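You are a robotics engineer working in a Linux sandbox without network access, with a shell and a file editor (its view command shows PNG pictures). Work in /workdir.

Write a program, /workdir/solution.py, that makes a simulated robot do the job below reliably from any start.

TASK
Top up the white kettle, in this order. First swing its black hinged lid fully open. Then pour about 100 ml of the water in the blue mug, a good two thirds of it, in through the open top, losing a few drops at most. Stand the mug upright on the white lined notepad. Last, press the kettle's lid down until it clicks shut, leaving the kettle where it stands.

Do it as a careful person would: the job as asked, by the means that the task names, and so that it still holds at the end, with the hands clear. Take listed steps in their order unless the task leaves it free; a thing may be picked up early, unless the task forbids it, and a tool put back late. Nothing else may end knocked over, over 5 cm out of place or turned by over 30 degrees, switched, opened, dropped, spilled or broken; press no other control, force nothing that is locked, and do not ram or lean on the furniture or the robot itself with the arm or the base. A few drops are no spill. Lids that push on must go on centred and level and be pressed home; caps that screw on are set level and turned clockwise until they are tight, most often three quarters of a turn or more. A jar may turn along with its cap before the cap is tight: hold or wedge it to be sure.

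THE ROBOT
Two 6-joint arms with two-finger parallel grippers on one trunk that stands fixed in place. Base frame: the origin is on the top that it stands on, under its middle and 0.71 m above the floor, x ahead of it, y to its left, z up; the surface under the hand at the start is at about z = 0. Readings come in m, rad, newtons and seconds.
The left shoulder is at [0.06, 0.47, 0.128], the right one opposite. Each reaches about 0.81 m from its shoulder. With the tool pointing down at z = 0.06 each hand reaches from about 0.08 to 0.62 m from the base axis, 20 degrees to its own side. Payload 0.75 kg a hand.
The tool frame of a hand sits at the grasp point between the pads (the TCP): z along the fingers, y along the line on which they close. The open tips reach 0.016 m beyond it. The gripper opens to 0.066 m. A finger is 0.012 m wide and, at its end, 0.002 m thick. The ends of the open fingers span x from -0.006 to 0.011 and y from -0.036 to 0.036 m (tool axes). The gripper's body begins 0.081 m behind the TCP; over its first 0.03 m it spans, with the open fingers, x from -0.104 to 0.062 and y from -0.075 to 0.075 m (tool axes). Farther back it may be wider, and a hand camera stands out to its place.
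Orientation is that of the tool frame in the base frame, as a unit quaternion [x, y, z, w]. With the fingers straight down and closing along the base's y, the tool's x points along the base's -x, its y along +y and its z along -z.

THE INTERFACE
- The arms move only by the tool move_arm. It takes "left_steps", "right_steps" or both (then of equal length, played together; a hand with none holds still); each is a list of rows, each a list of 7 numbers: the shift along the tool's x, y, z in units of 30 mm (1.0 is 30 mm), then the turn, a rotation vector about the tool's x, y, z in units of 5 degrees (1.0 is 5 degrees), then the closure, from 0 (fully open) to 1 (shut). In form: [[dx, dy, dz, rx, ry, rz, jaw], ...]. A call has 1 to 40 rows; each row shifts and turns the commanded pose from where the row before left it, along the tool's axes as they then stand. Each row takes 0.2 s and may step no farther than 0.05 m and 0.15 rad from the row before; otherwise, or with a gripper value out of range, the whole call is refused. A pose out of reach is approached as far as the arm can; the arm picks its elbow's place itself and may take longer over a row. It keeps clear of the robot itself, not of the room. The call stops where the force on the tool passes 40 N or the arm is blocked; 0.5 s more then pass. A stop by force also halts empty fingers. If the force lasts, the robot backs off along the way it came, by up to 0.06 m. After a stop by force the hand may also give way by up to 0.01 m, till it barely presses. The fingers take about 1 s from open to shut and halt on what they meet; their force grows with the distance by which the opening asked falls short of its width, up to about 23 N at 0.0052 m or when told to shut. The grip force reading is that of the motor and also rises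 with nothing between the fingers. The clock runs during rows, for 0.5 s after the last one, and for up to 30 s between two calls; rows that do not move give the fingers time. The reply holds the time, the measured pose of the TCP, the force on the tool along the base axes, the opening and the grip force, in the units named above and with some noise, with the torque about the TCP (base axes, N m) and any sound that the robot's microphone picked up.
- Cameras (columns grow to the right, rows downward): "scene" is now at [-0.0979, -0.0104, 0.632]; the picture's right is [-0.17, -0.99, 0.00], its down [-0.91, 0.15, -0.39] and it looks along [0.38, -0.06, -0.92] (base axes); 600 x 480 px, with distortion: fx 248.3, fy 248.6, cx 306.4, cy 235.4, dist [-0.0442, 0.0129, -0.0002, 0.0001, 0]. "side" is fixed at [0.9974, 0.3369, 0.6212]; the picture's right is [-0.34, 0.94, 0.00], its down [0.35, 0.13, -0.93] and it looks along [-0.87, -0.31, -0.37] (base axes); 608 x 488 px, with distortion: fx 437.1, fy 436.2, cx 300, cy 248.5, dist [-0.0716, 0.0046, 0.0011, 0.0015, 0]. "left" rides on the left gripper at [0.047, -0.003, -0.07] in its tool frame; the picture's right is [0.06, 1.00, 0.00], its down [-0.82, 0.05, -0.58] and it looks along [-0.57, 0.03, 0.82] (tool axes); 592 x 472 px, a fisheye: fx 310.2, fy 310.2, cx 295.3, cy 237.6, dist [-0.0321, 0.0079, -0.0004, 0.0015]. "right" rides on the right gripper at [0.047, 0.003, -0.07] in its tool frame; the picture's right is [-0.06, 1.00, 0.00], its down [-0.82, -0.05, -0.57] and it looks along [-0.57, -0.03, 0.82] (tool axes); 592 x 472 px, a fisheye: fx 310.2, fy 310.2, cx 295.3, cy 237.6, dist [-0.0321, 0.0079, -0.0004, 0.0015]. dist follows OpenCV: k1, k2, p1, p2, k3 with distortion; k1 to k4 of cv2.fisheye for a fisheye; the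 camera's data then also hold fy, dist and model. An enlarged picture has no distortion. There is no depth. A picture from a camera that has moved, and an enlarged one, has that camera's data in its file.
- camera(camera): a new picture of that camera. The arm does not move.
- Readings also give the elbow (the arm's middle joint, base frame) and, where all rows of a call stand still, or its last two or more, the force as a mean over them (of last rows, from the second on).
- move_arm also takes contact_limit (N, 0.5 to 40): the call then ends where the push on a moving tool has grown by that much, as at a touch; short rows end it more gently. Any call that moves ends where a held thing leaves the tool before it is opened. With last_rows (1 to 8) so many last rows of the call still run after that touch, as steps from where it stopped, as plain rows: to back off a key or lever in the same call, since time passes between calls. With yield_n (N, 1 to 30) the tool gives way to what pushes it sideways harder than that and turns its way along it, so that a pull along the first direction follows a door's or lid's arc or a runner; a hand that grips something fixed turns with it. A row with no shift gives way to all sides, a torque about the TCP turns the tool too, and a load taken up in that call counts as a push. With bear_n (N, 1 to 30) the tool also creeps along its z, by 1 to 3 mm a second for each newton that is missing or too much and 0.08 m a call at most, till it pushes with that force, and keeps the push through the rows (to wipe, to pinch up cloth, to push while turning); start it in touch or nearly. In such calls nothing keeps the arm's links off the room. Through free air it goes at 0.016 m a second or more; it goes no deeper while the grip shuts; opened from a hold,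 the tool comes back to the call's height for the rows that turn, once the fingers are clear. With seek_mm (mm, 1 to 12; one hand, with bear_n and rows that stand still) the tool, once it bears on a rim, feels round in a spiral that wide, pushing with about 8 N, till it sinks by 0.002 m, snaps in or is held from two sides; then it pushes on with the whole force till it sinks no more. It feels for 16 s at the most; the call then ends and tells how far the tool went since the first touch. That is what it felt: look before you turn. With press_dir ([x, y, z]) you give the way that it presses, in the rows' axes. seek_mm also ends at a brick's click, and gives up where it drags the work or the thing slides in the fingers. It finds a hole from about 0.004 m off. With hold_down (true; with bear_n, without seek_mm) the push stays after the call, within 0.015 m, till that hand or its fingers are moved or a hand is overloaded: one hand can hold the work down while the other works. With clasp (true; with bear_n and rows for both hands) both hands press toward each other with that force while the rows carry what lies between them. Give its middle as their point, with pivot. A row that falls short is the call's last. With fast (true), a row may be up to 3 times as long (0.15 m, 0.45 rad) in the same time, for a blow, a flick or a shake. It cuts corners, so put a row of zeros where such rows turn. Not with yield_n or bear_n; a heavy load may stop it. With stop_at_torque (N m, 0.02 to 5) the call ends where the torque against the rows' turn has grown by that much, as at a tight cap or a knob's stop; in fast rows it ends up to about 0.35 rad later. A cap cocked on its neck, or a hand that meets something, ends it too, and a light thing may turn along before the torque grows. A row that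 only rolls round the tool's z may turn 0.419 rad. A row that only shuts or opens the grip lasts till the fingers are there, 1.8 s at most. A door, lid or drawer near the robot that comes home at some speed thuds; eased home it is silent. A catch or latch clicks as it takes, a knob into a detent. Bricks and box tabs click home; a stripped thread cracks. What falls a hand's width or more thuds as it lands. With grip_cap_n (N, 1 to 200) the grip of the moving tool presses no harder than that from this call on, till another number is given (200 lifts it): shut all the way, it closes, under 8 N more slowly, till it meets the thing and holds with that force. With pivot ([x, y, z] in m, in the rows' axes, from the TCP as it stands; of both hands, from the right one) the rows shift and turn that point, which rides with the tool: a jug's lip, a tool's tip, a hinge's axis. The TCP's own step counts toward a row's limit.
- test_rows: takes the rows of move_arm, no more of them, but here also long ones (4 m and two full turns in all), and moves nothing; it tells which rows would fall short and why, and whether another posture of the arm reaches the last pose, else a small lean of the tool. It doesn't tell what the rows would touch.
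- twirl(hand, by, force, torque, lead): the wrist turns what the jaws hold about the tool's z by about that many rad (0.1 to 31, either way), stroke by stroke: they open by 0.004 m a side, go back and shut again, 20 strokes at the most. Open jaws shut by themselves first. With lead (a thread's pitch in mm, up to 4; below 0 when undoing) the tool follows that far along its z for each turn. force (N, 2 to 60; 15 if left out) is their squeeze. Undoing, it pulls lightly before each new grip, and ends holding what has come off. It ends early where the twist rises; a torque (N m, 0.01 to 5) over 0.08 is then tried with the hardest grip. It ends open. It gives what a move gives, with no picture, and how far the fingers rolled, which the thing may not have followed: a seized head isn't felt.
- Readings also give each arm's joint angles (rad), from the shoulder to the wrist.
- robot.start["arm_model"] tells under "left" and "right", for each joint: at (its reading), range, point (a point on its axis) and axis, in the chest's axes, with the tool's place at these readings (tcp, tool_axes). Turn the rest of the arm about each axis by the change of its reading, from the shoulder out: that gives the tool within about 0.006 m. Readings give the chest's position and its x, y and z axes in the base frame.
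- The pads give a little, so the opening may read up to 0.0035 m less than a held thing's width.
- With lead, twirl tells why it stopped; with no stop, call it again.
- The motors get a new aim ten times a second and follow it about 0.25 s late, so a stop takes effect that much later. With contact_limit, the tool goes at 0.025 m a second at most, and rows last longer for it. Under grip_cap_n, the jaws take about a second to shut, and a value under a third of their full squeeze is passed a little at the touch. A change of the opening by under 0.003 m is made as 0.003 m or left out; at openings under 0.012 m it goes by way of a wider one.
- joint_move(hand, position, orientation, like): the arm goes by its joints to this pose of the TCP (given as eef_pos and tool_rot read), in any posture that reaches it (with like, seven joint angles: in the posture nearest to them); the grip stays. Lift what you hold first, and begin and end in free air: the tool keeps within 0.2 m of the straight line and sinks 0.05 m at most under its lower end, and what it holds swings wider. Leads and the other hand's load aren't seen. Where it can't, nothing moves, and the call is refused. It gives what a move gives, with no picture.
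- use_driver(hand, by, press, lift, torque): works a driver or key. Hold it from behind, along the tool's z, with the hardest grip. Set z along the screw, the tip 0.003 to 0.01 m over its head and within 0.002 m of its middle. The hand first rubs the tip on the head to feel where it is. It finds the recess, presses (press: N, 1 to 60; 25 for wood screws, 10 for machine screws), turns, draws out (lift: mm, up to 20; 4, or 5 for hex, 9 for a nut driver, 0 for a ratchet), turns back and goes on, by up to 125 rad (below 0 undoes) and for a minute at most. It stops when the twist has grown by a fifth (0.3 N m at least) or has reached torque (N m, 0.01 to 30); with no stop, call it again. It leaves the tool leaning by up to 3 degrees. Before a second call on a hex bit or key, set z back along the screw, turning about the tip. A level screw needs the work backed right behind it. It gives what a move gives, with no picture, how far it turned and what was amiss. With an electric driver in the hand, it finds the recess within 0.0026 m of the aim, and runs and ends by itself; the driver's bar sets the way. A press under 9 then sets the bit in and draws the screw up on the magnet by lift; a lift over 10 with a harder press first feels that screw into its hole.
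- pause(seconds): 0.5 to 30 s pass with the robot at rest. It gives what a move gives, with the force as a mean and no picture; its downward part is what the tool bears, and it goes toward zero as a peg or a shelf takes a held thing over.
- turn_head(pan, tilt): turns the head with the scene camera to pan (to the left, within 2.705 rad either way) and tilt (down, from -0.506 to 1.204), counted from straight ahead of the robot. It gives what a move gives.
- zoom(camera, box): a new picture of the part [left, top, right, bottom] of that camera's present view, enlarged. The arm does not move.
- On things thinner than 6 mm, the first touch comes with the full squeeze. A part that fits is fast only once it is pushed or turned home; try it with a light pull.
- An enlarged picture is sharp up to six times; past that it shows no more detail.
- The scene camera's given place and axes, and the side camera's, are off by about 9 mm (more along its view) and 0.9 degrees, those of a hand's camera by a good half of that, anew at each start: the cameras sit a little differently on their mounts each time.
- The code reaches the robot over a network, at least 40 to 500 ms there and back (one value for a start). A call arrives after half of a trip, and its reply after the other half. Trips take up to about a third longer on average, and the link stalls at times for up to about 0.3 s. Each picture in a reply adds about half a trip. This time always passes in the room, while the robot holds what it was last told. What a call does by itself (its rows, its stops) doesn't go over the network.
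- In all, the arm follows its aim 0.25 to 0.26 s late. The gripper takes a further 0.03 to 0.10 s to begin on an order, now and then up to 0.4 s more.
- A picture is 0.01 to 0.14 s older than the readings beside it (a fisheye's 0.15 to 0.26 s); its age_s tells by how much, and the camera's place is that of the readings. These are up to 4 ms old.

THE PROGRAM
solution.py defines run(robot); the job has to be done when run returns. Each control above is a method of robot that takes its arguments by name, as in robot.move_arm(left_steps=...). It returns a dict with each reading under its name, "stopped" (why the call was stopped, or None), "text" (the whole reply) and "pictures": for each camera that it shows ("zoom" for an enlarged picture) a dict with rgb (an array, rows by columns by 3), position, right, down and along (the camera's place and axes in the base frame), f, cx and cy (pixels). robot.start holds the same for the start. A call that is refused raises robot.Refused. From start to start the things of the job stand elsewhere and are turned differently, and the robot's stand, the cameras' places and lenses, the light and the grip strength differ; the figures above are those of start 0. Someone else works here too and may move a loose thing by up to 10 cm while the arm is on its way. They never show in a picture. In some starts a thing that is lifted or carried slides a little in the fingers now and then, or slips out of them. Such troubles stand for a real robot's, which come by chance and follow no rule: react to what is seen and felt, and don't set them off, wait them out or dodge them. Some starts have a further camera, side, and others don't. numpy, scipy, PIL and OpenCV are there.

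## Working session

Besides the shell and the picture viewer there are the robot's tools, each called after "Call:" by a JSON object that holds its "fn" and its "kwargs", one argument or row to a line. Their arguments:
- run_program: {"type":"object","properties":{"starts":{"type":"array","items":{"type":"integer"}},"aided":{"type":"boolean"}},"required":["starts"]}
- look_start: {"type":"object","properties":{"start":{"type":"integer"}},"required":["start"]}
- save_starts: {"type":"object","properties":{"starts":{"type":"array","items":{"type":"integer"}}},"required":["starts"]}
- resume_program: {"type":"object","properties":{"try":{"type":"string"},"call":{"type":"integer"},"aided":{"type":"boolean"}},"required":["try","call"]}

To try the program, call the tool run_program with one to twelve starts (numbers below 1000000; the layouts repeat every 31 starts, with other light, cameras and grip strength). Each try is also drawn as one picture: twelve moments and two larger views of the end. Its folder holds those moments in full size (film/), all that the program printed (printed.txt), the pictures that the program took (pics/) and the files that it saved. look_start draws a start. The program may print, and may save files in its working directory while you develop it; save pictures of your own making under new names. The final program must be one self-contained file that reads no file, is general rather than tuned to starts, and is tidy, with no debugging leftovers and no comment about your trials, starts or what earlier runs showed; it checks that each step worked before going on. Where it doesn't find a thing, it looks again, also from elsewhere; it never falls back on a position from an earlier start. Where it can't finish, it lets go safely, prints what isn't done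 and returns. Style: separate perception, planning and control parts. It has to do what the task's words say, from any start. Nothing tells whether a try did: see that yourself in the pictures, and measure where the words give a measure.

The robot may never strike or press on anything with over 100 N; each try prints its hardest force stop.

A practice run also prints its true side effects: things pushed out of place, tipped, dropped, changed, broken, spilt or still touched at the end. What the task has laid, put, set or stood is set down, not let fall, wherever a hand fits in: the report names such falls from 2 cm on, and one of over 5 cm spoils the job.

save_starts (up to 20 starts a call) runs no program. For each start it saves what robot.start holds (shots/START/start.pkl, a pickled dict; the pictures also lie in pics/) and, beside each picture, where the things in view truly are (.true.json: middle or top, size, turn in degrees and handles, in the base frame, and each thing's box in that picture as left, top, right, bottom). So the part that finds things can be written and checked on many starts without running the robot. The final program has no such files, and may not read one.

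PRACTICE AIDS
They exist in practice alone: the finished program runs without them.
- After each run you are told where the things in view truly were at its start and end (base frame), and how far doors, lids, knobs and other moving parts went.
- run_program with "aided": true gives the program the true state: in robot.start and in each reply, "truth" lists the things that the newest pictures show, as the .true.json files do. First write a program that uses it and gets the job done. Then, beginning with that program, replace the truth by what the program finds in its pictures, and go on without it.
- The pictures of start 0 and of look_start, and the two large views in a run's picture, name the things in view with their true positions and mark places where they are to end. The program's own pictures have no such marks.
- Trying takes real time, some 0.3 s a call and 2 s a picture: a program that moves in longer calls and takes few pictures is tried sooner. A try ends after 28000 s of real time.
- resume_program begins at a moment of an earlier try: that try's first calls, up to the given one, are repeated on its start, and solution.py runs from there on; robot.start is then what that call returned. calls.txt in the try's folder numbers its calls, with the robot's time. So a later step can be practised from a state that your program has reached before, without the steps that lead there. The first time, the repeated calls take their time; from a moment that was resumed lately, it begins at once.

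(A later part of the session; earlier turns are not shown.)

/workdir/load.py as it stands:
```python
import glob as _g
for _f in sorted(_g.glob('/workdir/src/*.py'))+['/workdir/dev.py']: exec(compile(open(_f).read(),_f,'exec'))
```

View /workdir/view/t.png

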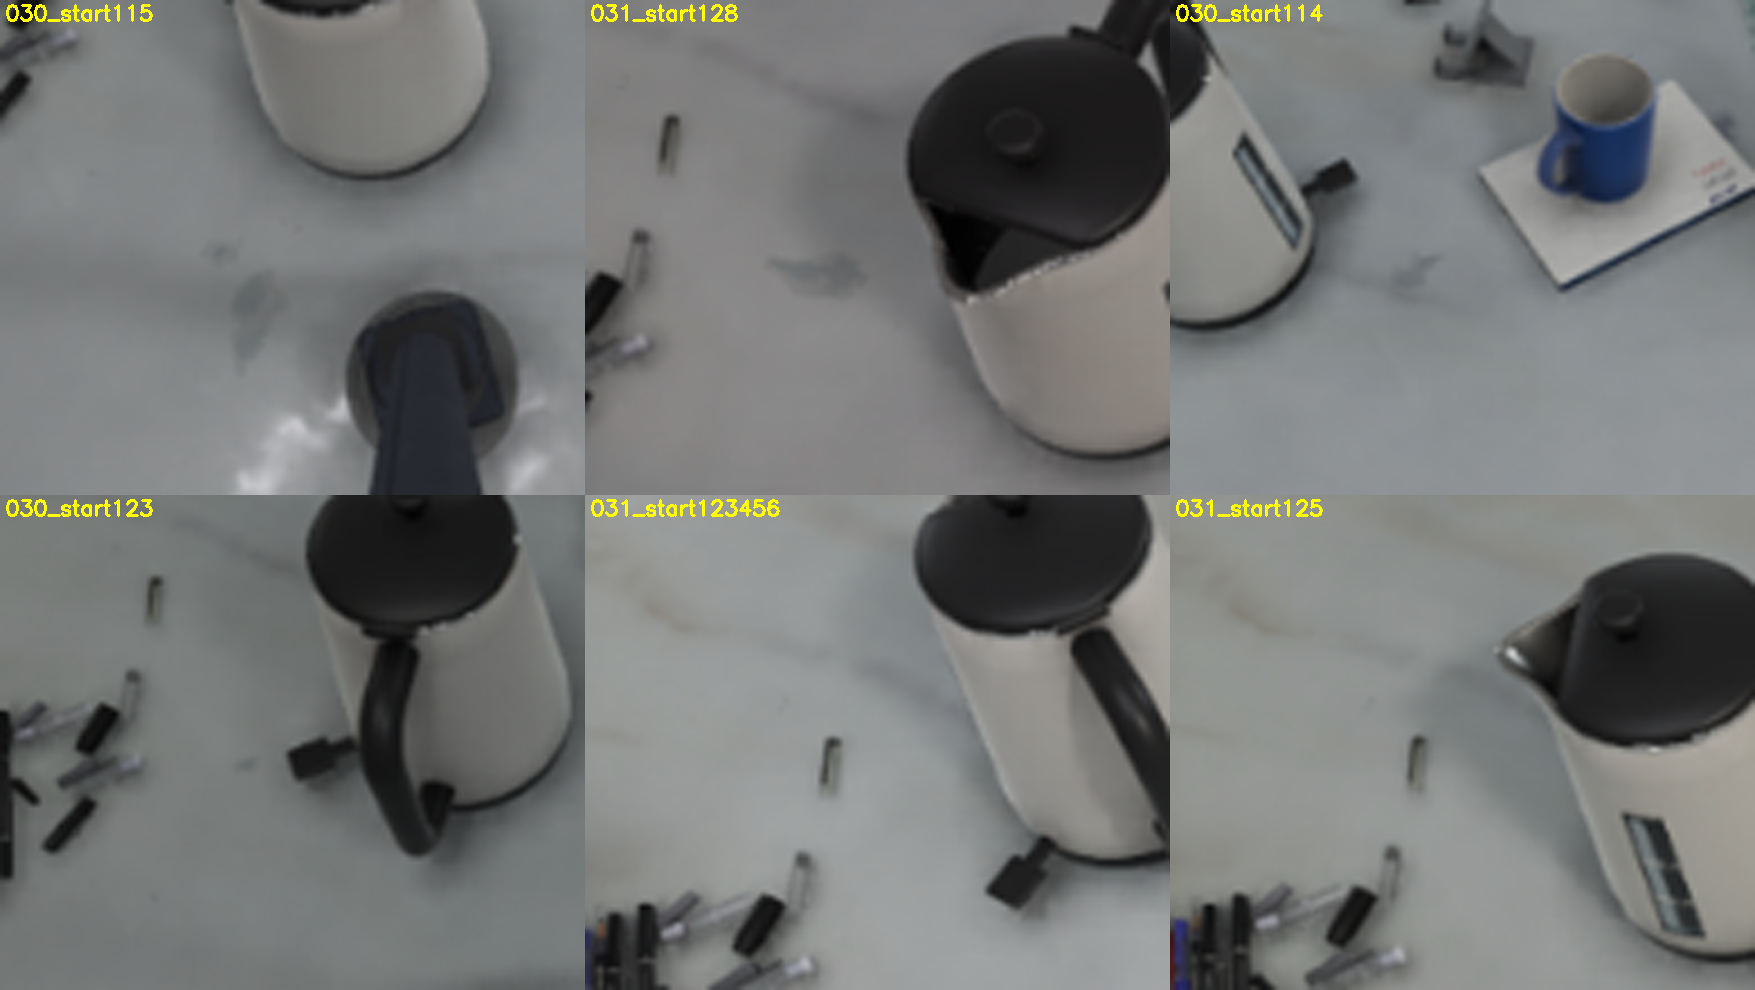

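```bash
cd /workdir && cat exp/devhook.py; for r in 026 027 028; do echo "=== $r"; ls runs/${r}_start37 | head -30; diff <(sed -n '/^def run/q;p' runs/${r}_start37/solution.py) <(sed -n '/^def run/q;p' final_025.py) | head -40; cat runs/${r}_start37/printed.txt | tail -15; done; ls exp
```

```text
# ---------------- development hook ----------------
import time as _time, pickle as _pickle
_print=print; _F=open('log.txt','w')
def print(*a):
    line=' '.join(str(x) for x in a); _F.write(line+'\n'); _F.flush()
    if not line.startswith((' ','==')): _print(line)
_LOG=[]; _T={}; _CLOCK=[0]; np.set_printoptions(suppress=True,linewidth=200)
def _fmt(d): return np.round(np.r_[d[:3]*1000,np.degrees(d[3:])],1)
class _Proxy:
    def __init__(s,r): s._r=r; s.start=r.start; s.Refused=r.Refused; s.n=0
    def __getattr__(s,k):
        def f(**kw):
            r=getattr(s._r,k)(**kw); s.n+=1; _CLOCK[0]=r.get('clock',_CLOCK[0]); _T['n']=s.n
            if r.get('pictures'): _T['truth']={t['name']:t for t in r.get('truth') or []}; _T['pic']=list(r['pictures'].values())[0]
            if 'left_contact_force' in r: _T['force']={h:r[h+'_contact_force'] for h in HANDS}
            for l in r['text'].splitlines():
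                if l.startswith('heard') or 'short' in l or 'stopped' in l: print('     !',s.n,l[:200])
            return r
        return f
def _wrap(cls,name,post):
    f=getattr(cls,name)
    def g(s,*a,**k):
        out=f(s,*a,**k); post(s,out,*a,**k); return out
    setattr(cls,name,g)
def _obs(S,ok,view,name):
    f=_T['fit']; T=_T.get('truth',{}); o=''; P=S.place(name)
    t=T.get({'pad':'scribble pad'}.get(name,name))
    if t:
        o=f"err {np.round((carry(P,{'mug':[0.019,0,0.0475],'kettle':[0.028,0,0.098],'pad':[0,0,0.005]}[name])-t['centre'])*1000,1)} tilt {tilt_of(P)/DEG:.1f}/{t['tilt']}"
        if name=='kettle' and 'kettle lid' in T: o+=f" yaw {wrap(bearing(P[:3,0])-t['yaw']*DEG)/DEG:.1f} lid {T['kettle lid']['now']} at {t['centre'][:2]} {t['yaw']}"
    if name=='mug' and S.holder: g=S.grip(); o+=f" grip r{radius_of(g[:3,3])*1000:.1f} z{g[2,3]*1000:.1f} lean{(np.pi-tilt_of(g))/DEG:.1f}"
    print(f"  {_T.get('n',0)} t{_CLOCK[0]:.0f} {view.name} {name} {'ok' if ok else 'NO'} {f.share:.2f} n{f.count} h{f.handle_share if f.handle_share is None else round(f.handle_share,2)} {o}")
    _LOG.append(dict(n=_T.get('n',0),cam=view.name,name=name,ok=ok,pose=view.pose,place=P,fit=f.pose,lid=S.lid,hidden=np.packbits(view.hidden>0),pic={k:v for k,v in _T.get('pic',{}).items()},truth=T,holder=S.holder,gap=dict(S.gap)))
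_wrap(Survey,'observe',_obs)
_wrap(Survey,'fit',lambda S,out,*a:_T.update(fit=out[0]))
def _mv(A,out,way,pace,touching=False):
    d=difference(tool_at(A.shoulder,np.reshape(way,(-1,6))[-1]),A.tool)
    if VERBOSE or np.linalg.norm(d[:3])>0.008: print(f"    {_T['n']} mv {A.hand[0]} {pace[0]} {'T' if touching else ''} {_fmt(d)}")
_wrap(Arm,'move',_mv)
_MOVES=[]; _CK={}
def _mk_send(f):
    def g(A,rows,**o):
        aims=[A.aim]
        for r in rows[::-1]: aims.append(aims[-1]@inverse(pose(r[:3]*0.03,r[3:6]*5*DEG)))
        before=A.survey.read[A.hand].copy(); ok=False
        try: f(A,rows,**o); ok=True
        finally: _MOVES.append(dict(n=_T['n'],hand=A.hand,aims=joints_for(SHOULDER[A.hand],np.array(aims[::-1])),before=before,after=A.survey.read[A.hand].copy(),ok=ok,mug=A.holds_mug,gap=A.survey.gap[A.hand],touch=_T.get('touch',False),water=_T['job'].water,grip=A.survey.grip() if A.holds_mug else None,force=_T.get('force',{}).get(A.hand)))
    return g
Arm.send=_mk_send(Arm.send)
def _mk_move(f):
    def g(A,way,pace,touching=False):
        _T['touch']=touching; return f(A,way,pace,touching)
    return g
Arm.move=_mk_move(Arm.move)
def _checkpoint(job,name):
    _CK[_T.get('n',0)]=copy.deepcopy(dict(name=name,survey={k:v for k,v in vars(job.survey).items() if k!='last'},arms={h:{k:v for k,v in vars(a).items() if k not in('robot','survey')} for h,a in job.arms.items()},job={k:v for k,v in vars(job).items() if k not in('survey','eyes','arms','table','mishaps')},table=vars(job.table)))
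def _resume(robot,run,n):
    import glob
    ck=_pickle.load(open(glob.glob(f'/workdir/runs/{run}/ck.pkl')[0],'rb'))[n]; robot.n=n; _T['n']=n
    job=Job.__new__(Job); job.mishaps=(Hitch,robot.Refused); vars(job).update(ck['job']); job.survey=Survey.__new__(Survey); vars(job.survey).update(ck['survey']); job.arms={}; job.table=Table(); vars(job.table).update(ck['table'])
    for h,v in ck['arms'].items(): a=job.arms[h]=Arm.__new__(Arm); vars(a).update(v,robot=robot,survey=job.survey)
    job.eyes=Eyes.__new__(Eyes); vars(job.eyes).update(robot=robot,survey=job.survey); job.eyes.look('scene'); _T['job']=job
    return job
_wrap(Arm,'set_fingers',lambda A,out,*a,**k:print('    fingers',A.hand,a,out))
for _n in ('water_seen','lid_angle_seen'):
    def _mk(f,n):
        def g(*a):
            o=f(*a); print('   ',n,o if n[0]=='w' or o is None else o/DEG); return o
        return g
    globals()[_n]=_mk(globals()[_n],_n)
def _announce(name):
    f=getattr(Job,name)
    def g(s,*a,**k):
        extra=''; _T['job']=s; _checkpoint(s,name)
        if name=='swing_lid': extra=str({k:round(v/DEG) for k,v in vars(a[1]).items()})
        if name=='tip': p=a[1]; extra=f'lip {wrap(p.lip)/DEG:.0f} askew {wrap(p.lip-bearing(s.survey.grip()[:3,3])-np.pi)/DEG:.0f} way {p.way/DEG:.0f} {p.short} {p.aside} to {a[2]/DEG:.1f}'
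        print(f"== {name} @{_T.get('n',0)} {a[0].hand if a and isinstance(a[0],Arm) else ''} {extra} cpu {_time.process_time():.0f}"); o=f(s,*a,**k)
        if name=='tip': print('   reached',round(s.tipped_to/DEG,2),'holds',round(water_below(MUG_HEIGHT,s.tipped_to),1))
        return o
    g.__name__=name; setattr(Job,name,g)
for _n in 'take_stock open_lid pour_water stand_mug shut_lid take_mug pass_mug set_down tip swing_lid let_go carry_mug gauge free_hands'.split(): _announce(_n)
_run=run
VERBOSE=True
def run(robot):
    try: _run(_Proxy(robot))
    finally:
        print('clock',_CLOCK[0],'cpu',_time.process_time()); _pickle.dump(_LOG,open('log.pkl','wb')); _pickle.dump(_MOVES,open('moves.pkl','wb')); _pickle.dump(_CK,open('ck.pkl','wb'))
=== 026
calls.txt
film
film.png
log.txt
pics
printed.txt
solution.py
x_0ready.png
x_1tipped.png
x_2dwelt.png
x_3back.png
x_9end.png
x_9final.png
water 138.4291925975263 -> 35.83877751837284 onset 54.74032287197218 ready 47.740322871972175
=== 027
calls.txt
film
film.png
log.txt
pics
printed.txt
s_0ready.png
s_1tipped.png
s_2dwelt.png
s_3back.png
s_9end.png
s_9final.png
solution.py
x_0ready.png
x_1tipped.png
x_2dwelt.png
x_3back.png
x_9end.png
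x_9final.png
water 138.4291925975263 -> 33.3099822087325 onset 54.74032287197218 ready 47.740322871972175
=== 028
calls.txt
film
film.png
log.txt
pics
printed.txt
s_0ready.png
s_1at54.png
s_1at58.png
s_1at62.png
s_1at68.png
s_9end.png
s_9final.png
solution.py
x_0ready.png
x_1at54.png
x_1at58.png
x_1at62.png
x_1at68.png
x_9end.png
x_9final.png
water 138.4291925975263 -> 35.858899603707336 onset 54.74032287197218 ready 47.740322871972175
an1.py
an2.py
an3.py
devhook.py
drops.py
e1.py
e2.py
e3.py
e4.py
e5.py
e6.py
g1.py
g2.py
g3.py
g4.py
g5.py
inject.py
kfit.py
kfit2.py
kviews.pkl
lib.py
lib2.py
lib3.py
mfit.py
off_rand.py
offline.py
pourx.py
r1.py
shapes0.py
t_clut.py
t_far.py
t_find.py
t_fric.py
t_fric2.py
t_gauge.py
t_handle.py
t_held.py
t_lag.py
t_level0.py
t_lid.py
t_lid2.py
t_lid3.py
t_moved.py
t_names.py
t_plan.py
t_puddle.py
t_slip.py
t_survey.py
t_tab.py
v1.py
vis.py
xs.py
```

```bash
cd /workdir && cat src/g_control.py; cat src/d_water.py
```

```text
# =====================================================================================
# Control: the arms and the cameras
# =====================================================================================

REST = np.array([0, -0.335, 1.587, 0, 1.9, 0])
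# Each joint sags with the levers (m) of the hand and of the mug, and trails its aim by a friction that grows with them.
HAND_SAG, MUG_SAG = np.array([[0, 2.63, 1.5, 4.25, 1.22, 0], [0, 1.14, 0.41, 2.93, 2.11, 0]]) * DEG
FRICTION, LOAD_FRICTION = np.array([[0.13, 0.30, 0.31, 0.12, 0.09, 0.17], [0, 1.54, 0.28, 1.43, 1.19, 0]]) * DEG
BRISK, CARRYING, SLOW, CREEPING = (0.03, 0.12), (0.016, 0.07), (0.01, 0.05), (0.004, 0.025)  # m and rad a row


class Hitch(Exception):
    """A step has gone otherwise than planned."""


class Lost(Hitch):
    """A thing has been sought from all sides, in vain."""


class Arm:
    """Moves one arm along paths of its true joint angles, making up for friction and sag."""

    def __init__(self, robot, survey, hand):
        self.robot, self.survey, self.hand = robot, survey, hand
        self.gap = OPEN
        self.take_over()

    shoulder = property(lambda self: self.survey.shoulder(self.hand))
    read = property(lambda self: self.survey.read[self.hand])
    joints = property(lambda self: self.survey.joints(self.hand))
    tool = property(lambda self: self.survey.tool(self.hand))
    holds_mug = property(lambda self: self.survey.holder == self.hand)

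    def take_over(self):
        """Starts afresh from where the arm is; so does the robot after a stop."""
        self.aim = tool_at(SHOULDER[self.hand], self.read - self.slack(self.joints)[0])
        self.push, self.trim, self.arrivals = np.zeros(6), np.zeros(6), 0

    def tool_balls(self):
        return held_balls(self.survey.grip()) if self.holds_mug else finger_balls(self.gap)

    def send(self, rows, **options):
        rows = np.c_[rows, np.full(len(rows), 1 - self.gap / OPEN)]
        for first in range(0, len(rows), 40):
            try:
                reply = self.robot.move_arm(**{self.hand + "_steps": rows[first:first + 40].tolist()}, **options)
            except self.robot.Refused:
                self.take_over()
                raise
            self.survey.take_readings(reply)
            if reply["stopped"]:
                self.take_over()
                raise Hitch(f"the {self.hand} arm was stopped: {reply['stopped']}")

    def slack(self, joints):
        """By how much each joint sags, and by how much it trails its aim, in these postures."""
        tools = tool_at(self.shoulder, joints[..., None, :] + 1e-4 * np.eye(7, 6))
        heights = carry(tools, [-0.12 * Z, 0.03 * Z])[..., 2]
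        hand, mug = np.moveaxis(heights[..., 6:, :] - heights[..., :6, :], -1, 0) / 1e-4
        mug = mug * self.holds_mug
        return HAND_SAG * hand + MUG_SAG * mug, FRICTION + LOAD_FRICTION * np.abs(hand + 0.25 * mug)

    def leads(self, joints):
        """How far the aims must lead the joints along a path. The trim fades as a joint goes on or turns back."""
        sag, friction = self.slack(joints)
        leads = []
        for change, band in zip(np.diff(joints, axis=0, prepend=joints[:1]), friction):
            push = np.clip(self.push + change / (0.1 * DEG), -1, 1)
            self.trim = self.trim * np.exp(-np.abs(change) / (15 * DEG) - 0.4 * np.abs(push - self.push))
            self.push = push
            leads.append(band * push + self.trim)
        return leads - sag

    def move(self, waypoints, pace, touching=False):
        """Goes through joint waypoints. In free air, it learns from what it misses by."""
        joints = between(np.r_[[self.joints], np.reshape(waypoints, (-1, 6))], 20)
        reads = joints - self.survey.part((self.hand, "joints"))
        aimed = reads + self.leads(joints)
        aims = paced(np.r_[[self.aim], tool_at(SHOULDER[self.hand], aimed)], pace)
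        steps = inverse(aims[:-1]) @ aims[1:]
        self.aim = aims[-1]
        self.send(np.r_[np.c_[steps[:, :3, 3] / 0.03, turn_of(steps) / (5 * DEG)], np.zeros((1, 6))])
        miss = wrap(self.read - reads[-1])
        apart, turned = distance(self.tool, tool_at(self.shoulder, joints[-1]))
        if apart > 0.04 or turned > 0.2:
            raise Hitch(f"the {self.hand} arm did not get where it was sent")
        if not touching:
            self.arrivals += 1
            share = max(1 / (self.arrivals + 1), 0.2)
            self.aim = tool_at(SHOULDER[self.hand], aimed[-1] + share * miss)
            self.trim = np.clip(self.trim - (1 - share) * miss * np.abs(self.push), -0.7 * DEG, 0.7 * DEG)

    def follow(self, tools, pace, touching=False):
        """Goes through tool poses that lie close together."""
        joints = np.unwrap(np.r_[[self.joints], joints_for(self.shoulder, np.reshape(tools, (-1, 4, 4)))], axis=0)[1:]
        if freedom(joints).min() < min(-0.15, freedom(self.joints)):
            raise Hitch(f"the way is out of the {self.hand} arm's reach")
        self.move(joints, pace, touching)

    def slide(self, tool, pace, touching=False):
        """Goes to a tool pose in a straight line."""
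        self.follow(nudged(self.tool, np.linspace(0, 1, 7)[1:, None] * difference(self.tool, tool)), pace, touching)

    def settle(self, tool, within=0.002):
        for _ in range(4):
            apart, turned = distance(self.tool, tool)
            if apart < within and turned < 0.5 * DEG:
                return
            self.follow(tool, SLOW)

    def route(self, start, goal, room):
        """Joint waypoints between two postures, round the obstacles."""
        grip = self.survey.grip() if self.holds_mug else None
        route = plan_route(self.shoulder, start, goal, room, self.tool_balls(), grip)
        if route is None:
            raise Hitch(f"the {self.hand} arm has no free route")
        return route[1:]

    def travel(self, joints, room):
        self.move(self.route(self.joints, joints, room), CARRYING if self.holds_mug else BRISK)

    def set_fingers(self, gap, force=200):
        """Opens or shuts the fingers, and returns the gap at which they stop."""
        self.gap = gap
        self.send(np.zeros((3, 6)), grip_cap_n=force)
        return self.survey.gap[self.hand]


def paced(poses, pace):
    """Evenly spaced poses along a dense path, none farther from the last than a row of this pace."""
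    steps = difference(poses[:-1], poses[1:])
    lengths = np.maximum(np.linalg.norm(steps[:, :3], axis=1) / pace[0], np.linalg.norm(steps[:, 3:], axis=1) / pace[1])
    marks = np.r_[0, np.cumsum(lengths + 1e-9)]
    places = np.interp(np.linspace(0, marks[-1], int(marks[-1]) + 2), marks, np.arange(len(poses)))
    legs = np.minimum(places.astype(int), len(steps) - 1)
    return np.array([nudged(poses[leg], (place - leg) * steps[leg]) for leg, place in zip(legs, places)])


class Eyes:
    """Takes pictures and wraps them for the survey."""

    def __init__(self, robot, survey):
        self.robot, self.survey = robot, survey
        self.lens = survey.view("scene", robot.start["pictures"]["scene"])

    def look(self, camera):
        view = self.survey.view(camera, self.robot.camera(camera=camera)["pictures"][camera])
        if camera == "scene":
            self.lens = view
        return view

    def aim_head(self, pan, tilt):
        self.robot.turn_head(pan=pan, tilt=tilt)
        return self.look("scene")

    def close_up(self, name):
        """An enlarged picture of a thing from the scene camera."""
        self.lens.pose = self.lens.camera(self.survey.state)
        middle = carry(self.survey.place(name), MIDDLE[name] * 0.8)
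        half = self.lens.focal[0] * (0.1 if name == "mug" else 0.19) / np.linalg.norm(middle - self.lens.eye) + 15
        centre = np.clip(self.lens.project(middle), half, self.lens.size - 1 - half)
        reply = self.robot.zoom(camera="scene", box=np.r_[centre - half, centre + half].round(1).tolist())
        return self.survey.view("scene", reply["pictures"]["zoom"])


# =====================================================================================
# Perception: the water in the mug, the lid's angle and bare spots on the table
# =====================================================================================

MUG_FLOOR = 0.007


def bore(height):
    """The mug's inner radius."""
    return 0.0328 + 0.022 * height


def water_below(level, tilt=0.0):
    """The ml under a plane that meets the mug's wall at this level on the side that it tilts to."""
    heights = np.linspace(MUG_FLOOR, level, 200)
    radius = bore(heights)
    chord = np.clip((bore(level) - (level - heights) / np.tan(tilt + 1e-9)) / radius, -1, 1)
    return 1e6 * (level - MUG_FLOOR) * np.mean(radius**2 * (np.arccos(chord) - chord * np.sqrt(1 - chord**2)))


def tilt_holding(ml):
    """The tilt at which the mug holds just this much."""
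    tilts = np.linspace(88, 20, 69) * DEG
    return np.interp(ml, [water_below(MUG_HEIGHT, tilt) for tilt in tilts], tilts)


def water_seen(view, mug):
    """The ml in a nearly upright mug, or None. Its inner wall looks bluer under the waterline."""
    eye, up = carry(inverse(mug), view.eye), mug[2, :3]
    out = heading(bearing(eye) + np.pi + np.linspace(-1.2, 1.2, 90))
    levels = np.arange(MUG_FLOOR, 0.072, 0.00025)[:, None]
    heights = levels - bore(levels) * (out @ up) / up[2]
    wall = bore(heights)[..., None] * out + heights[..., None] * Z
    pixels = view.project(carry(mug, wall))
    through = wall + (eye - wall) * ((MUG_HEIGHT - heights) / (eye[2] - heights))[..., None]
    shown = view.shows(pixels) & (radius_of(through) < 0.033)
    blue, reach = uniform_filter1d(sample(view.channels[BLUE], pixels), 8, axis=0), 6
    both = shown[: -2 * reach] & shown[2 * reach:]
    steps = (np.clip(blue[: -2 * reach] - blue[2 * reach:], -1, 1) * both).sum(1) / (both.sum(1) + 3)
    best = np.argmax(steps)
    if steps[best] < 0.08:
        return None
    weights = np.maximum(steps - 0.6 * steps[best], 0) * (np.abs(np.arange(len(steps)) - best) < 2 * reach)
    return water_below(np.average(levels[reach:-reach, 0], weights=weights))


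def lid_angle_seen(views, kettle, supposed):
    """The angle at which the lid stands, 0 if it is down, or None if the pictures do not tell.

    A raised lid's outline is sought only beside the kettle's top and handle, which are black either way."""
    for view in views:
        for hull in kettle_hulls(0.0)[1:]:
            view.hide(carry(kettle, hull))
    angles, agreement, counts = np.arange(60, 88, 2) * DEG, [], []
    for angle in angles:
        shape = kettle_shape(angle, body=False)
        step, shown = np.hstack([steps_across(view, edges_for(view, shape, kettle), kettle, 0.002) for view in views])
        agreement.append(step @ shown / (shown.sum() + 5) * (1 + 0.15 * (abs(angle - supposed) < DEG)))
        counts.append(shown.sum())
    if max(agreement) > 0.45:
        return angles[np.argmax(agreement)]
    return 0.0 if min(counts[-4:]) >= 12 and max(agreement) < 0.25 else None


class Table:
    """A map of where the table has been seen to be bare."""

    CELL = 0.005
    POINTS = np.arange(-0.12, 0.62, CELL)[:, None, None] * X + np.arange(-0.6, 0.6, CELL)[:, None] * Y

    def __init__(self):
        self.bare = np.zeros(self.POINTS.shape[:2], bool)
        self.margins = np.zeros(self.bare.shape)

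    def learn(self, view, mug, pad):
        """Clutter is darker than the top round it, or of another hue. Hidden parts stay as they were known."""
        pixels = view.project(self.POINTS)
        shown, departures = view.shows(pixels), []
        for image in view.channels:
            values = sample(image, pixels)
            values = np.where(shown, values - np.median(values[shown]), 0)
            usual = cv2.medianBlur((128 + 20 * values).clip(0, 255).astype(np.uint8), 51) / 20 - 6.4
            departures.append(values - usual.clip(-1, 1))
        self.bare = np.where(shown, np.abs(departures[BLUE]) + np.maximum(departures[DARK], 0) < 1.3, self.bare)
        self.bare |= (np.abs(carry(inverse(pad), self.POINTS)[..., :2]) < PAD_SIZE[:2] / 2 + 0.015).all(-1)
        for way in ([] if mug is None else [0.04 * Z, (view.eye - self.POINTS) * 0.08 / view.eye[2]]):
            self.bare |= from_mug(carry(inverse(mug), self.POINTS + way)) < 0.022
        self.margins = self.CELL * distance_transform_edt(np.pad(self.bare, 1))[1:-1, 1:-1]

    def margin(self, points):
        """How far the bare top reaches round the spots under these points."""
        cells = np.rint((points - self.POINTS[0, 0])[..., :2] / self.CELL).astype(int)
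        cells = cells.clip(0, np.subtract(self.bare.shape, 1))
        return self.margins[cells[..., 0], cells[..., 1]]
```

```bash
cd /workdir && cat exp/pourx.py; cat exp/t_puddle.py; cat build.sh; tail -30 runs/028_start37/solution.py; ls -la runs/026_start37 runs/027_start37 runs/028_start37 | head -60; cat runs/028_start37/calls.txt | tail -30
```

```text
def run(robot):
    robot=_Proxy(robot); job=_resume(robot,RUN,CALL); S=job.survey; arm=job.arms[S.holder]
    score,pour=job.pour_plan(arm,S.grip()); last=tilt_holding(job.water-100)+LAGGING_TILT; ready=job.ready_tilt()
    tool=lambda t: pour.mug(S.place('kettle'),t)@S.grip()
    job.carry_mug(arm, plan_entry(arm.shoulder, tool(ready), job.room(arm.hand), arm.tool_balls()))
    job.confirm('kettle','scene',arm.hand); job.check_hold(arm); back=arm.tool
    arm.slide(tool(ready),CREEPING); arm.settle(tool(ready),within=0.003)
    def snap(tag):
        foot=pour.mug(S.place('kettle'),60*DEG)[:3,3]*(X+Y); L=job.eyes.lens; L.pose=L.camera(S.state); c=L.project(foot)
        im=robot.zoom(camera='scene',box=[c[0]-50,c[1]-50,c[0]+50,c[1]+50])['pictures']['zoom']['rgb']
        cv2.imwrite(f'x_{tag}.png',im[...,::-1])
        if SIDE:
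            p=robot.start['pictures'].get('side') or robot.camera(camera='side')['pictures']['side']; c=View(p).project(carry(S.place('kettle'),0.2*Z))
            cv2.imwrite(f's_{tag}.png',robot.zoom(camera='side',box=[c[0]-90,c[1]-80,c[0]+90,c[1]+100])['pictures']['zoom']['rgb'][...,::-1])
    snap('0ready')
    EXPERIMENT
    arm.slide(back,SLOW); snap('9end')
    _print('water',job.water,'->',job.gauge(arm),'onset',tilt_holding(job.water)/DEG,'ready',ready/DEG); snap('9final')
exec(open('load.py').read())
L=pickle.load(open('runs/015_start0/log.pkl','rb'))
E={e['n']:e for e in L}
K=E[66]['place']
e=E[110]; v=View(e['pic']); v.pose=e['pose']
g=combinations(np.arange(0.1,0.5,0.002),np.arange(-0.2,0.2,0.002),[0]).T
uv=v.project(g); t=np.array([(1315-1200)*592/600,(1063-960)*592/600]); p=g[np.argmin(np.linalg.norm(uv-t,axis=1))]
print('puddle',p,'in kettle',carry(inverse(K),p))
for n in (70,74,78,82):
    M=E[n]['place']; lip=-121*DEG
    print(n,tilt_of(M)/DEG,'lip',carry(inverse(K)@M,0.039*heading(lip)+0.095*Z).round(3),'foot',carry(inverse(K)@M,0.037*heading(lip)).round(3))
ims=[draw(View(E[n]['pic']),[],2) for n in (70,74,78,110)]
grid(ims,2,900)
#!/bin/bash
cd /workdir; cat src/*.py "$@" > solution.py; python -m py_compile solution.py && wc -l solution.py
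VERBOSE=True
def run(robot):
    try: _run(_Proxy(robot))
    finally:
        print('clock',_CLOCK[0],'cpu',_time.process_time()); _pickle.dump(_LOG,open('log.pkl','wb')); _pickle.dump(_MOVES,open('moves.pkl','wb')); _pickle.dump(_CK,open('ck.pkl','wb'))
RUN='023_start37'; CALL=43; SIDE=True

def run(robot):
    robot=_Proxy(robot); job=_resume(robot,RUN,CALL); S=job.survey; arm=job.arms[S.holder]
    score,pour=job.pour_plan(arm,S.grip()); last=tilt_holding(job.water-100)+LAGGING_TILT; ready=job.ready_tilt()
    tool=lambda t: pour.mug(S.place('kettle'),t)@S.grip()
    job.carry_mug(arm, plan_entry(arm.shoulder, tool(ready), job.room(arm.hand), arm.tool_balls()))
    job.confirm('kettle','scene',arm.hand); job.check_hold(arm); back=arm.tool
    arm.slide(tool(ready),CREEPING); arm.settle(tool(ready),within=0.003)
    def snap(tag):
        foot=pour.mug(S.place('kettle'),60*DEG)[:3,3]*(X+Y); L=job.eyes.lens; L.pose=L.camera(S.state); c=L.project(foot)
        im=robot.zoom(camera='scene',box=[c[0]-50,c[1]-50,c[0]+50,c[1]+50])['pictures']['zoom']['rgb']
        cv2.imwrite(f'x_{tag}.png',im[...,::-1])
        if SIDE:
            p=robot.start['pictures'].get('side') or robot.camera(camera='side')['pictures']['side']; c=View(p).project(carry(S.place('kettle'),0.2*Z))
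            cv2.imwrite(f's_{tag}.png',robot.zoom(camera='side',box=[c[0]-90,c[1]-80,c[0]+90,c[1]+100])['pictures']['zoom']['rgb'][...,::-1])
    snap('0ready')
    a=ready
    for b in np.array([54,58,62,68])*DEG:
        arm.follow(tool(np.linspace(a,b,3)[1:]),POURING); snap(f"1at{b/DEG:.0f}"); a=b
    arm.follow(tool(np.linspace(a,last,4)[1:]),POURING)
    arm.send(np.zeros((10,6)))
    arm.follow(tool(np.linspace(last,ready,8)[1:]),SLOW); arm.send(np.zeros((4,6)))
    arm.slide(back,SLOW); snap('9end')
    _print('water',job.water,'->',job.gauge(arm),'onset',tilt_holding(job.water)/DEG,'ready',ready/DEG); snap('9final')
runs/026_start37:
total 3532
drwxr-xr-x   4 agent agent    4096 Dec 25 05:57 .
drwxr-xr-x 107 agent agent    4096 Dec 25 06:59 ..
-rw-r--r--   1 agent agent    1136 Jan  1  1970 calls.txt
drwxr-xr-x   2 agent agent    4096 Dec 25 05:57 film
-rw-r--r--   1 agent agent 1153012 Jan  1  1970 film.png
-rw-r--r--   1 agent agent     700 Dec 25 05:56 log.txt
drwxr-xr-x   2 agent agent    4096 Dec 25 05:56 pics
-rw-r--r--   1 agent agent      94 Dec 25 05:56 printed.txt
-rw-r--r--   1 agent agent   99492 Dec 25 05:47 solution.py
-rw-r--r--   1 agent agent  383438 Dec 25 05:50 x_0ready.png
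-rw-r--r--   1 agent agent  385023 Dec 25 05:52 x_1tipped.png
-rw-r--r--   1 agent agent  384526 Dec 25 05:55 x_2dwelt.png
-rw-r--r--   1 agent agent  384374 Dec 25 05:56 x_3back.png
-rw-r--r--   1 agent agent  384348 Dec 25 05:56 x_9end.png
-rw-r--r--   1 agent agent  401944 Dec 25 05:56 x_9final.png

runs/027_start37:
total 5844
drwxr-xr-x   4 agent agent   4096 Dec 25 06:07 .
drwxr-xr-x 107 agent agent   4096 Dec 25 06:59 ..
-rw-r--r--   1 agent agent   1360 Jan  1  1970 calls.txt
drwxr-xr-x   2 agent agent   4096 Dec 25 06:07 film
-rw-r--r--   1 agent agent 931848 Jan  1  1970 film.png
-rw-r--r--   1 agent agent    750 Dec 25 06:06 log.txt
drwxr-xr-x   2 agent agent   4096 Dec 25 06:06 pics
-rw-r--r--   1 agent agent     93 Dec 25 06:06 printed.txt
-rw-r--r--   1 agent agent 428048 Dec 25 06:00 s_0ready.png
-rw-r--r--   1 agent agent 428018 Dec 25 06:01 s_1tipped.png
-rw-r--r--   1 agent agent 428021 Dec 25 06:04 s_2dwelt.png
-rw-r--r--   1 agent agent 428701 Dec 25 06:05 s_3back.png
-rw-r--r--   1 agent agent 427888 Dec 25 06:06 s_9end.png
-rw-r--r--   1 agent agent 436981 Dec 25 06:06 s_9final.png
-rw-r--r--   1 agent agent  99496 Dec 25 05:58 solution.py
-rw-r--r--   1 agent agent 383610 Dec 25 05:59 x_0ready.png
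-rw-r--r--   1 agent agent 384459 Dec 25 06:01 x_1tipped.png
-rw-r--r--   1 agent agent 384202 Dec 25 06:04 x_2dwelt.png
-rw-r--r--   1 agent agent 384199 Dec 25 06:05 x_3back.png
-rw-r--r--   1 agent agent 384501 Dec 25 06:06 x_9end.png
-rw-r--r--   1 agent agent 402399 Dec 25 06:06 x_9final.png

runs/028_start37:
total 6728
drwxr-xr-x   4 agent agent   4096 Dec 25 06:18 .
drwxr-xr-x 107 agent agent   4096 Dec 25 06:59 ..
-rw-r--r--   1 agent agent   1470 Jan  1  1970 calls.txt
drwxr-xr-x   2 agent agent   4096 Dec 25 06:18 film
-rw-r--r--   1 agent agent 978221 Jan  1  1970 film.png
-rw-r--r--   1 agent agent    896 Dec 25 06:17 log.txt
drwxr-xr-x   2 agent agent   4096 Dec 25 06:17 pics
-rw-r--r--   1 agent agent     95 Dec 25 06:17 printed.txt
-rw-r--r--   1 agent agent 428124 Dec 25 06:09 s_0ready.png
-rw-r--r--   1 agent agent 429699 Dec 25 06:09 s_1at54.png
-rw-r--r--   1 agent agent 434456 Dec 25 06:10 s_1at58.png
-rw-r--r--   1 agent agent 433334 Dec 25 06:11 s_1at62.png
-rw-r--r--   1 agent agent 433472 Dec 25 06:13 s_1at68.png
-rw-r--r--   1 agent agent 429673 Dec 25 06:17 s_9end.png
-rw-r--r--   1 agent agent 437719 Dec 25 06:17 s_9final.png
-rw-r--r--   1 agent agent  99579 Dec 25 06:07 solution.py
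54 101.9 s zoom
55 103.6 s move_arm
56 103.7 s zoom
57 103.8 s camera
58 104.0 s zoom
59 105.3 s move_arm
60 105.4 s zoom
61 105.6 s camera
62 105.7 s zoom
63 107.0 s move_arm
64 107.1 s zoom
65 107.3 s camera
66 107.4 s zoom
67 109.0 s move_arm
68 109.1 s zoom
69 109.3 s camera
70 109.5 s zoom
71 111.4 s move_arm
72 114.0 s move_arm
73 117.6 s move_arm
74 119.0 s move_arm
75 121.0 s move_arm
76 121.1 s zoom
77 121.3 s camera
78 121.5 s zoom
79 127.6 s move_arm
80 127.7 s camera
81 128.3 s zoom
82 128.5 s camera
83 128.7 s zoom
```

```bash
cd /workdir && cat src/b_solids.py; cat src/e_room.py
```

```text
# =====================================================================================
# The things' shapes. Each frame stands on the table under the thing's axis, x toward its handle.
# =====================================================================================

MUG_HEIGHT, MUG_RADIUS = 0.095, 0.039
MUG_HANDLE = np.insert([(0.043, 0.080), (0.0495, 0.0827), (0.056, 0.0817), (0.063, 0.0765), (0.0677, 0.0683),
                        (0.0696, 0.059), (0.0687, 0.050), (0.065, 0.0408), (0.059, 0.0326), (0.0515, 0.0255),
                        (0.044, 0.0214)], 1, 0, axis=1)
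HANDLE_SECTION = [0.0044, 0.0066]  # half its thickness and half its width
KETTLE_HEIGHT = 0.196
HINGE, KNOB = np.array([0.0585, 0, 0.199]), np.array([-0.016, 0, 0.222])
LID_OPEN = 82 * DEG
PAD_SIZE = np.array([0.2, 0.14, 0.01])


def lid_at(angle):
    return spin(Y, angle, HINGE)


def corner(a, b):
    """The signed distance from a solid bounded by two faces at right angles, given theirs."""
    return np.hypot(np.maximum(a, 0), np.maximum(b, 0)) + np.minimum(np.maximum(a, b), 0)


def radius_of(p):
    return np.hypot(p[..., 0], p[..., 1])


def from_rod(p, a, b):
    a, along = np.asarray(a, float), np.subtract(b, a)
    share = np.clip((p - a) @ along / (along @ along), 0, 1)
    return np.linalg.norm(p - a - share[..., None] * along, axis=-1)


def from_kettle_body(p):
    wall = radius_of(p) - np.interp(p[..., 2], [0.03, KETTLE_HEIGHT], [0.078, 0.058])
    spout = 0.5 * (-0.082 - p[..., 0]) + 0.8 * np.abs(p[..., 1]) + 0.35 * (KETTLE_HEIGHT - p[..., 2]) - 0.003
    spout = np.maximum(spout, np.maximum(p[..., 0], -0.082 - p[..., 0]))
    return corner(np.minimum(wall, spout), p[..., 2] - KETTLE_HEIGHT)


def from_kettle_handle(p):
    loop = corner(np.abs(p[..., 0] - 0.05) - 0.045, np.abs(p[..., 2] - 0.11) - 0.043) - 0.028
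    return np.where(p[..., 0] > 0.03, np.hypot(loop, p[..., 1]) - 0.012, np.linalg.norm(p - [0.06, 0, 0.11], axis=-1))


def from_kettle_switch(p):
    return from_rod(p, 0.025 * Z, 0.112 * heading(-57 * DEG) + 0.025 * Z) - 0.018


def from_lid(p):
    """The signed distance from the lid with its knob, in the frame that swings with it."""
    r, z = radius_of(p), p[..., 2]
    dome = 0.21 - 0.01 * np.minimum(r / 0.057, 1) ** 2
    plate = corner(np.maximum(r - 0.057, -0.041 - p[..., 0]), np.maximum(0.195 - z, z - dome))
    return np.minimum(plate, corner(radius_of(p - KNOB) - 0.0115, np.abs(z - 0.217) - 0.01))


def from_mug(p):
    body = corner(radius_of(p) - MUG_RADIUS, p[..., 2] - MUG_HEIGHT)
    return np.minimum(body, from_rod(p, (0.05, 0, 0.04), (0.05, 0, 0.06)) - 0.028)


def from_robot(p):
    """The signed distance from the camera mast and the arms' pedestals."""
    foot = corner(radius_of(p) - 0.05, p[..., 2] - 0.075)
    mast = np.minimum(from_rod(p, (0, 0, 0.07), (-0.165, 0, 0.58)) - 0.024, foot)
    folded = np.stack([p[..., 0], np.abs(p[..., 1]), p[..., 2]], -1)
    return np.minimum(mast, corner(radius_of(folded - SHOULDER["left"]) - 0.08, p[..., 2] - 0.2))


def balls(points, radius):
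    points = np.reshape(points, (-1, 3))
    return np.c_[points, np.full(len(points), radius)]


def carry_balls(t, spheres):
    points = carry(t, spheres[:, :3])
    return np.concatenate([points, np.broadcast_to(spheres[:, 3:], points.shape[:-1] + (1,))], -1)


def finger_balls(gap):
    return np.array([(x, side * (gap / 2 + y), z, r) for side in (1, -1) for x, y, z, r in [
        (0.005, 0.002, 0.011, 0.006), (0.003, 0.004, 0, 0.009), (0.002, 0.007, -0.015, 0.014),
        (0, 0.012, -0.035, 0.021), (0, 0.015, -0.06, 0.028)]])


GRIPPER_BALLS = np.r_[
    balls([(x, y, -0.096) for x in (-0.012, 0.012) for y in np.linspace(-0.064, 0.064, 6)], 0.018),
    [(0.05, 0, -0.085, 0.018), (0.035, 0, -0.105, 0.016), (-0.022, 0, -0.125, 0.03), (-0.06, 0, -0.125, 0.023),
     (-0.1, 0, -0.116, 0.036), (0, 0, -0.16, 0.034), (0, 0, -0.2, 0.036)]]
FOREARM_BALLS = balls(np.linspace(0, 0.25, 6)[:, None] * Z, 0.04)
UPPER_ARM_BALLS = balls(np.linspace(0.2, 0.3, 2)[:, None] * Z, 0.04)
MUG_BALLS = balls([0.033 * heading(np.arange(12) * 30 * DEG) + z * Z for z in np.linspace(0.005, 0.09, 5)], 0.006)
MUG_HANDLE_BALLS = balls(MUG_HANDLE[1::2], 0.008)
WHOLE_MUG_BALLS = np.r_[MUG_BALLS, MUG_HANDLE_BALLS]


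def arm_balls(shoulder, joints, tool_balls):
    upper, fore, tool = links(shoulder, joints)
    return np.concatenate([carry_balls(upper, UPPER_ARM_BALLS), carry_balls(fore, FOREARM_BALLS),
                           carry_balls(tool, np.r_[GRIPPER_BALLS, tool_balls])], -2)


# =====================================================================================
# Planning: the room's obstacles, and routes between them
# =====================================================================================

CLUTTER_TOP = 0.075  # small things on the table are lower than this
LIFT = 0.04  # the mug is carried this high over bare table, since the less it can fall, the better
JOINT_WEIGHTS = np.array([1, 1, 1, 0.4, 0.4, 0.3])  # how much each joint's turn adds to a route's length


class Room:
    """What an arm has to keep clear of. A thing that is None is left out.

    Everything under the floor counts as taken, save where a map of the table shows it bare."""

    def __init__(self, kettle=None, lid=None, mug=None, other=None, floor=CLUTTER_TOP, table=None):
        self.kettle, self.lid, self.mug, self.other, self.floor, self.table = kettle, lid, mug, other, floor, table

    def but(self, **changes):
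        return Room(**{**vars(self), **changes})

    def gaps(self, p):
        """The signed distances of points from the nearest obstacle."""
        found = [from_robot(p), corner(0.68 - p[..., 0], p[..., 2] - 0.24)]
        if self.floor is not None and self.table is not None:
            found += [p[..., 2], corner(self.table.margin(p), p[..., 2] - self.floor)]
        elif self.floor is not None:
            found.append(p[..., 2] - self.floor)
        if self.kettle is not None:
            local = carry(inverse(self.kettle), p)
            found += [from_kettle_body(local), from_kettle_handle(local), from_kettle_switch(local)]
            if self.lid is not None:
                found.append(from_lid(carry(inverse(lid_at(self.lid)), local)))
        if self.mug is not None:
            found.append(from_mug(carry(inverse(self.mug), p)))
        if self.other is not None:
            found += [from_rod(p, a, b) - radius for a, b, radius in self.other]
        return np.min(found, 0)

    def clearance(self, spheres):
        return (self.gaps(spheres[..., :3]) - spheres[..., 3]).min(-1)


def rods_of(shoulder, joints):
    """A coarse hull of an arm at rest."""
    upper, fore, tool = links(shoulder, joints)
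    return [(fore[:3, 3], carry(tool, -HAND * Z), 0.05), (carry(tool, -0.14 * Z), carry(tool, -0.08 * Z), 0.125)]


def postures_round(shoulder, start, goal, count, grip):
    """Random postures at all distances from the straight way between two. With a grip, half hold the mug low."""
    rng = np.random.default_rng(count)
    tools = tool_at(shoulder, start + rng.uniform(-0.2, 1.2, (count, 1)).clip(0, 1) * (goal - start))
    steps = rng.uniform(0.1, 1, (count, 1)) * rng.normal(size=(count, 6)) * [0.2, 0.2, 0.12, 0.3, 0.3, 0.5]
    tools = pose(tools[:, :3, 3] + steps[:, :3], steps[:, 3:]) @ pose(-tools[:, :3, 3]) @ tools
    if grip is not None:
        tools[::2] = standing(tools[::2] @ inverse(grip), LIFT + 0.002) @ grip
    return joints_for(shoulder, tools)


def exposure(mugs):
    """For how much of a way the mug is high in the air, in about the units of a route's length."""
    apart, turned = distance(mugs[..., :-1, :, :], mugs[..., 1:, :, :])
    high = np.clip((mugs[..., 1:, 2, 3] - LIFT - 0.01) / 0.04, 0, 1)
    return (np.maximum(apart / 0.04, turned / 0.175) * high).sum(-1)


def cheapest_route(legs, costs, size):
    """The nodes from the first to the second along these legs, or none at all."""
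    free = np.isfinite(costs)
    graph = csr_matrix((costs[free], tuple(legs[free].T)), shape=(size, size))
    onward = dijkstra(graph, directed=False, indices=1, return_predecessors=True)[1]
    route = [0]
    while onward[route[-1]] >= 0:
        route.append(onward[route[-1]])
    return np.array(route if route[-1] == 1 else [], int)


def plan_route(shoulder, start, goal, room, tool_balls, grip=None):
    """Joint waypoints from start to goal that keep well clear of the room, or None.

    Near its ends a route may be as tight as they are. A mug held by a grip stays low and nearly upright."""
    ends = np.array([start, goal])
    tight = room.clearance(arm_balls(shoulder, ends, tool_balls)) - 0.004
    least_freedom = min(0.0, freedom(ends).min() - 0.02)

    def mugs_at(joints):
        return tool_at(shoulder, joints) @ inverse(grip)

    def passable(joints, margin):
        away = np.linalg.norm(tool_at(shoulder, joints)[..., None, :3, 3] - tool_at(shoulder, ends)[:, :3, 3], axis=-1)
        needed = np.minimum((tight + 0.2 * away).min(-1), margin)
        clear = room.clearance(arm_balls(shoulder, joints, tool_balls)) >= needed
        level = grip is None or tilt_of(mugs_at(joints)) <= max(30 * DEG, tilt_of(mugs_at(ends)).max() + 0.02)
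        return clear & level & (freedom(joints) >= least_freedom)

    def cost(legs, steps, margin):
        joints = between(legs, steps)
        length = 0.05 + np.linalg.norm((legs[:, 1] - legs[:, 0]) * JOINT_WEIGHTS, axis=1)
        length += 0 if grip is None else exposure(mugs_at(joints))
        return np.where(passable(joints, margin).all(-1), length, np.inf)

    def route_along(nodes, legs, steps, margin):
        costs = [cost(nodes[batch], steps, margin) for batch in np.array_split(legs, 1 + len(legs) * steps // 2000)]
        return cheapest_route(legs, np.concatenate(costs), len(nodes))

    if passable(between(ends, 40), 0.032).all() and (grip is None or exposure(mugs_at(between(ends, 40))) < 1):
        return ends
    for count, margin in ((600, 0.032), (2000, 0.028), (3000, 0.02)):
        nodes = postures_round(shoulder, start, goal, count, grip)
        nodes = np.r_[ends, nodes[passable(nodes, margin + 0.005)]]
        ranks = cdist(nodes * JOINT_WEIGHTS, nodes * JOINT_WEIGHTS).argsort(1).argsort(1)
        near = ranks <= np.where(np.arange(len(nodes)) < 2, count // 5, 8)[:, None]
        route = route_along(nodes, np.argwhere(np.triu(near | near.T, 1)), 6, margin)
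        if len(route):
            route = route_along(nodes, route[np.transpose(np.triu_indices(len(route), 1))], 30, margin - 0.003)
        if len(route):
            return nodes[route]
    return None
```

```bash
cd /workdir && python - <<'E'
import cv2,glob,numpy as np
ims=[]
for t in ['0ready','1at54','1at58','1at62','1at68','9end']:
    im=cv2.imread(f'runs/028_start37/s_{t}.png'); im=cv2.resize(im,(600,600)); cv2.putText(im,t,(5,20),0,0.7,(0,255,255),2); ims.append(im)
cv2.imwrite('view/t.png',np.vstack([np.hstack(ims[:3]),np.hstack(ims[3:])]))
E
tail -12 runs/026_start37/solution.py; tail -10 runs/027_start37/solution.py; nproc
```

```text
        foot=pour.mug(S.place('kettle'),60*DEG)[:3,3]*(X+Y); L=job.eyes.lens; L.pose=L.camera(S.state); c=L.project(foot)
        im=robot.zoom(camera='scene',box=[c[0]-50,c[1]-50,c[0]+50,c[1]+50])['pictures']['zoom']['rgb']
        cv2.imwrite(f'x_{tag}.png',im[...,::-1])
        if SIDE:
            p=robot.start['pictures'].get('side') or robot.camera(camera='side')['pictures']['side']; c=View(p).project(carry(S.place('kettle'),0.2*Z))
            cv2.imwrite(f's_{tag}.png',robot.zoom(camera='side',box=[c[0]-90,c[1]-80,c[0]+90,c[1]+100])['pictures']['zoom']['rgb'][...,::-1])
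    snap('0ready')
    arm.follow(tool(np.linspace(ready,last,12)[1:]),POURING); snap("1tipped")
    arm.send(np.zeros((10,6))); snap("2dwelt")
    arm.follow(tool(np.linspace(last,ready,8)[1:]),SLOW); arm.send(np.zeros((4,6))); snap("3back")
    arm.slide(back,SLOW); snap('9end')
    _print('water',job.water,'->',job.gauge(arm),'onset',tilt_holding(job.water)/DEG,'ready',ready/DEG); snap('9final')
        cv2.imwrite(f'x_{tag}.png',im[...,::-1])
        if SIDE:
            p=robot.start['pictures'].get('side') or robot.camera(camera='side')['pictures']['side']; c=View(p).project(carry(S.place('kettle'),0.2*Z))
            cv2.imwrite(f's_{tag}.png',robot.zoom(camera='side',box=[c[0]-90,c[1]-80,c[0]+90,c[1]+100])['pictures']['zoom']['rgb'][...,::-1])
    snap('0ready')
    arm.follow(tool(np.linspace(ready,last,12)[1:]),(0.04,5*DEG)); snap("1tipped")
    arm.send(np.zeros((10,6))); snap("2dwelt")
    arm.follow(tool(np.linspace(last,ready,8)[1:]),SLOW); arm.send(np.zeros((4,6))); snap("3back")
    arm.slide(back,SLOW); snap('9end')
    _print('water',job.water,'->',job.gauge(arm),'onset',tilt_holding(job.water)/DEG,'ready',ready/DEG); snap('9final')
2
```

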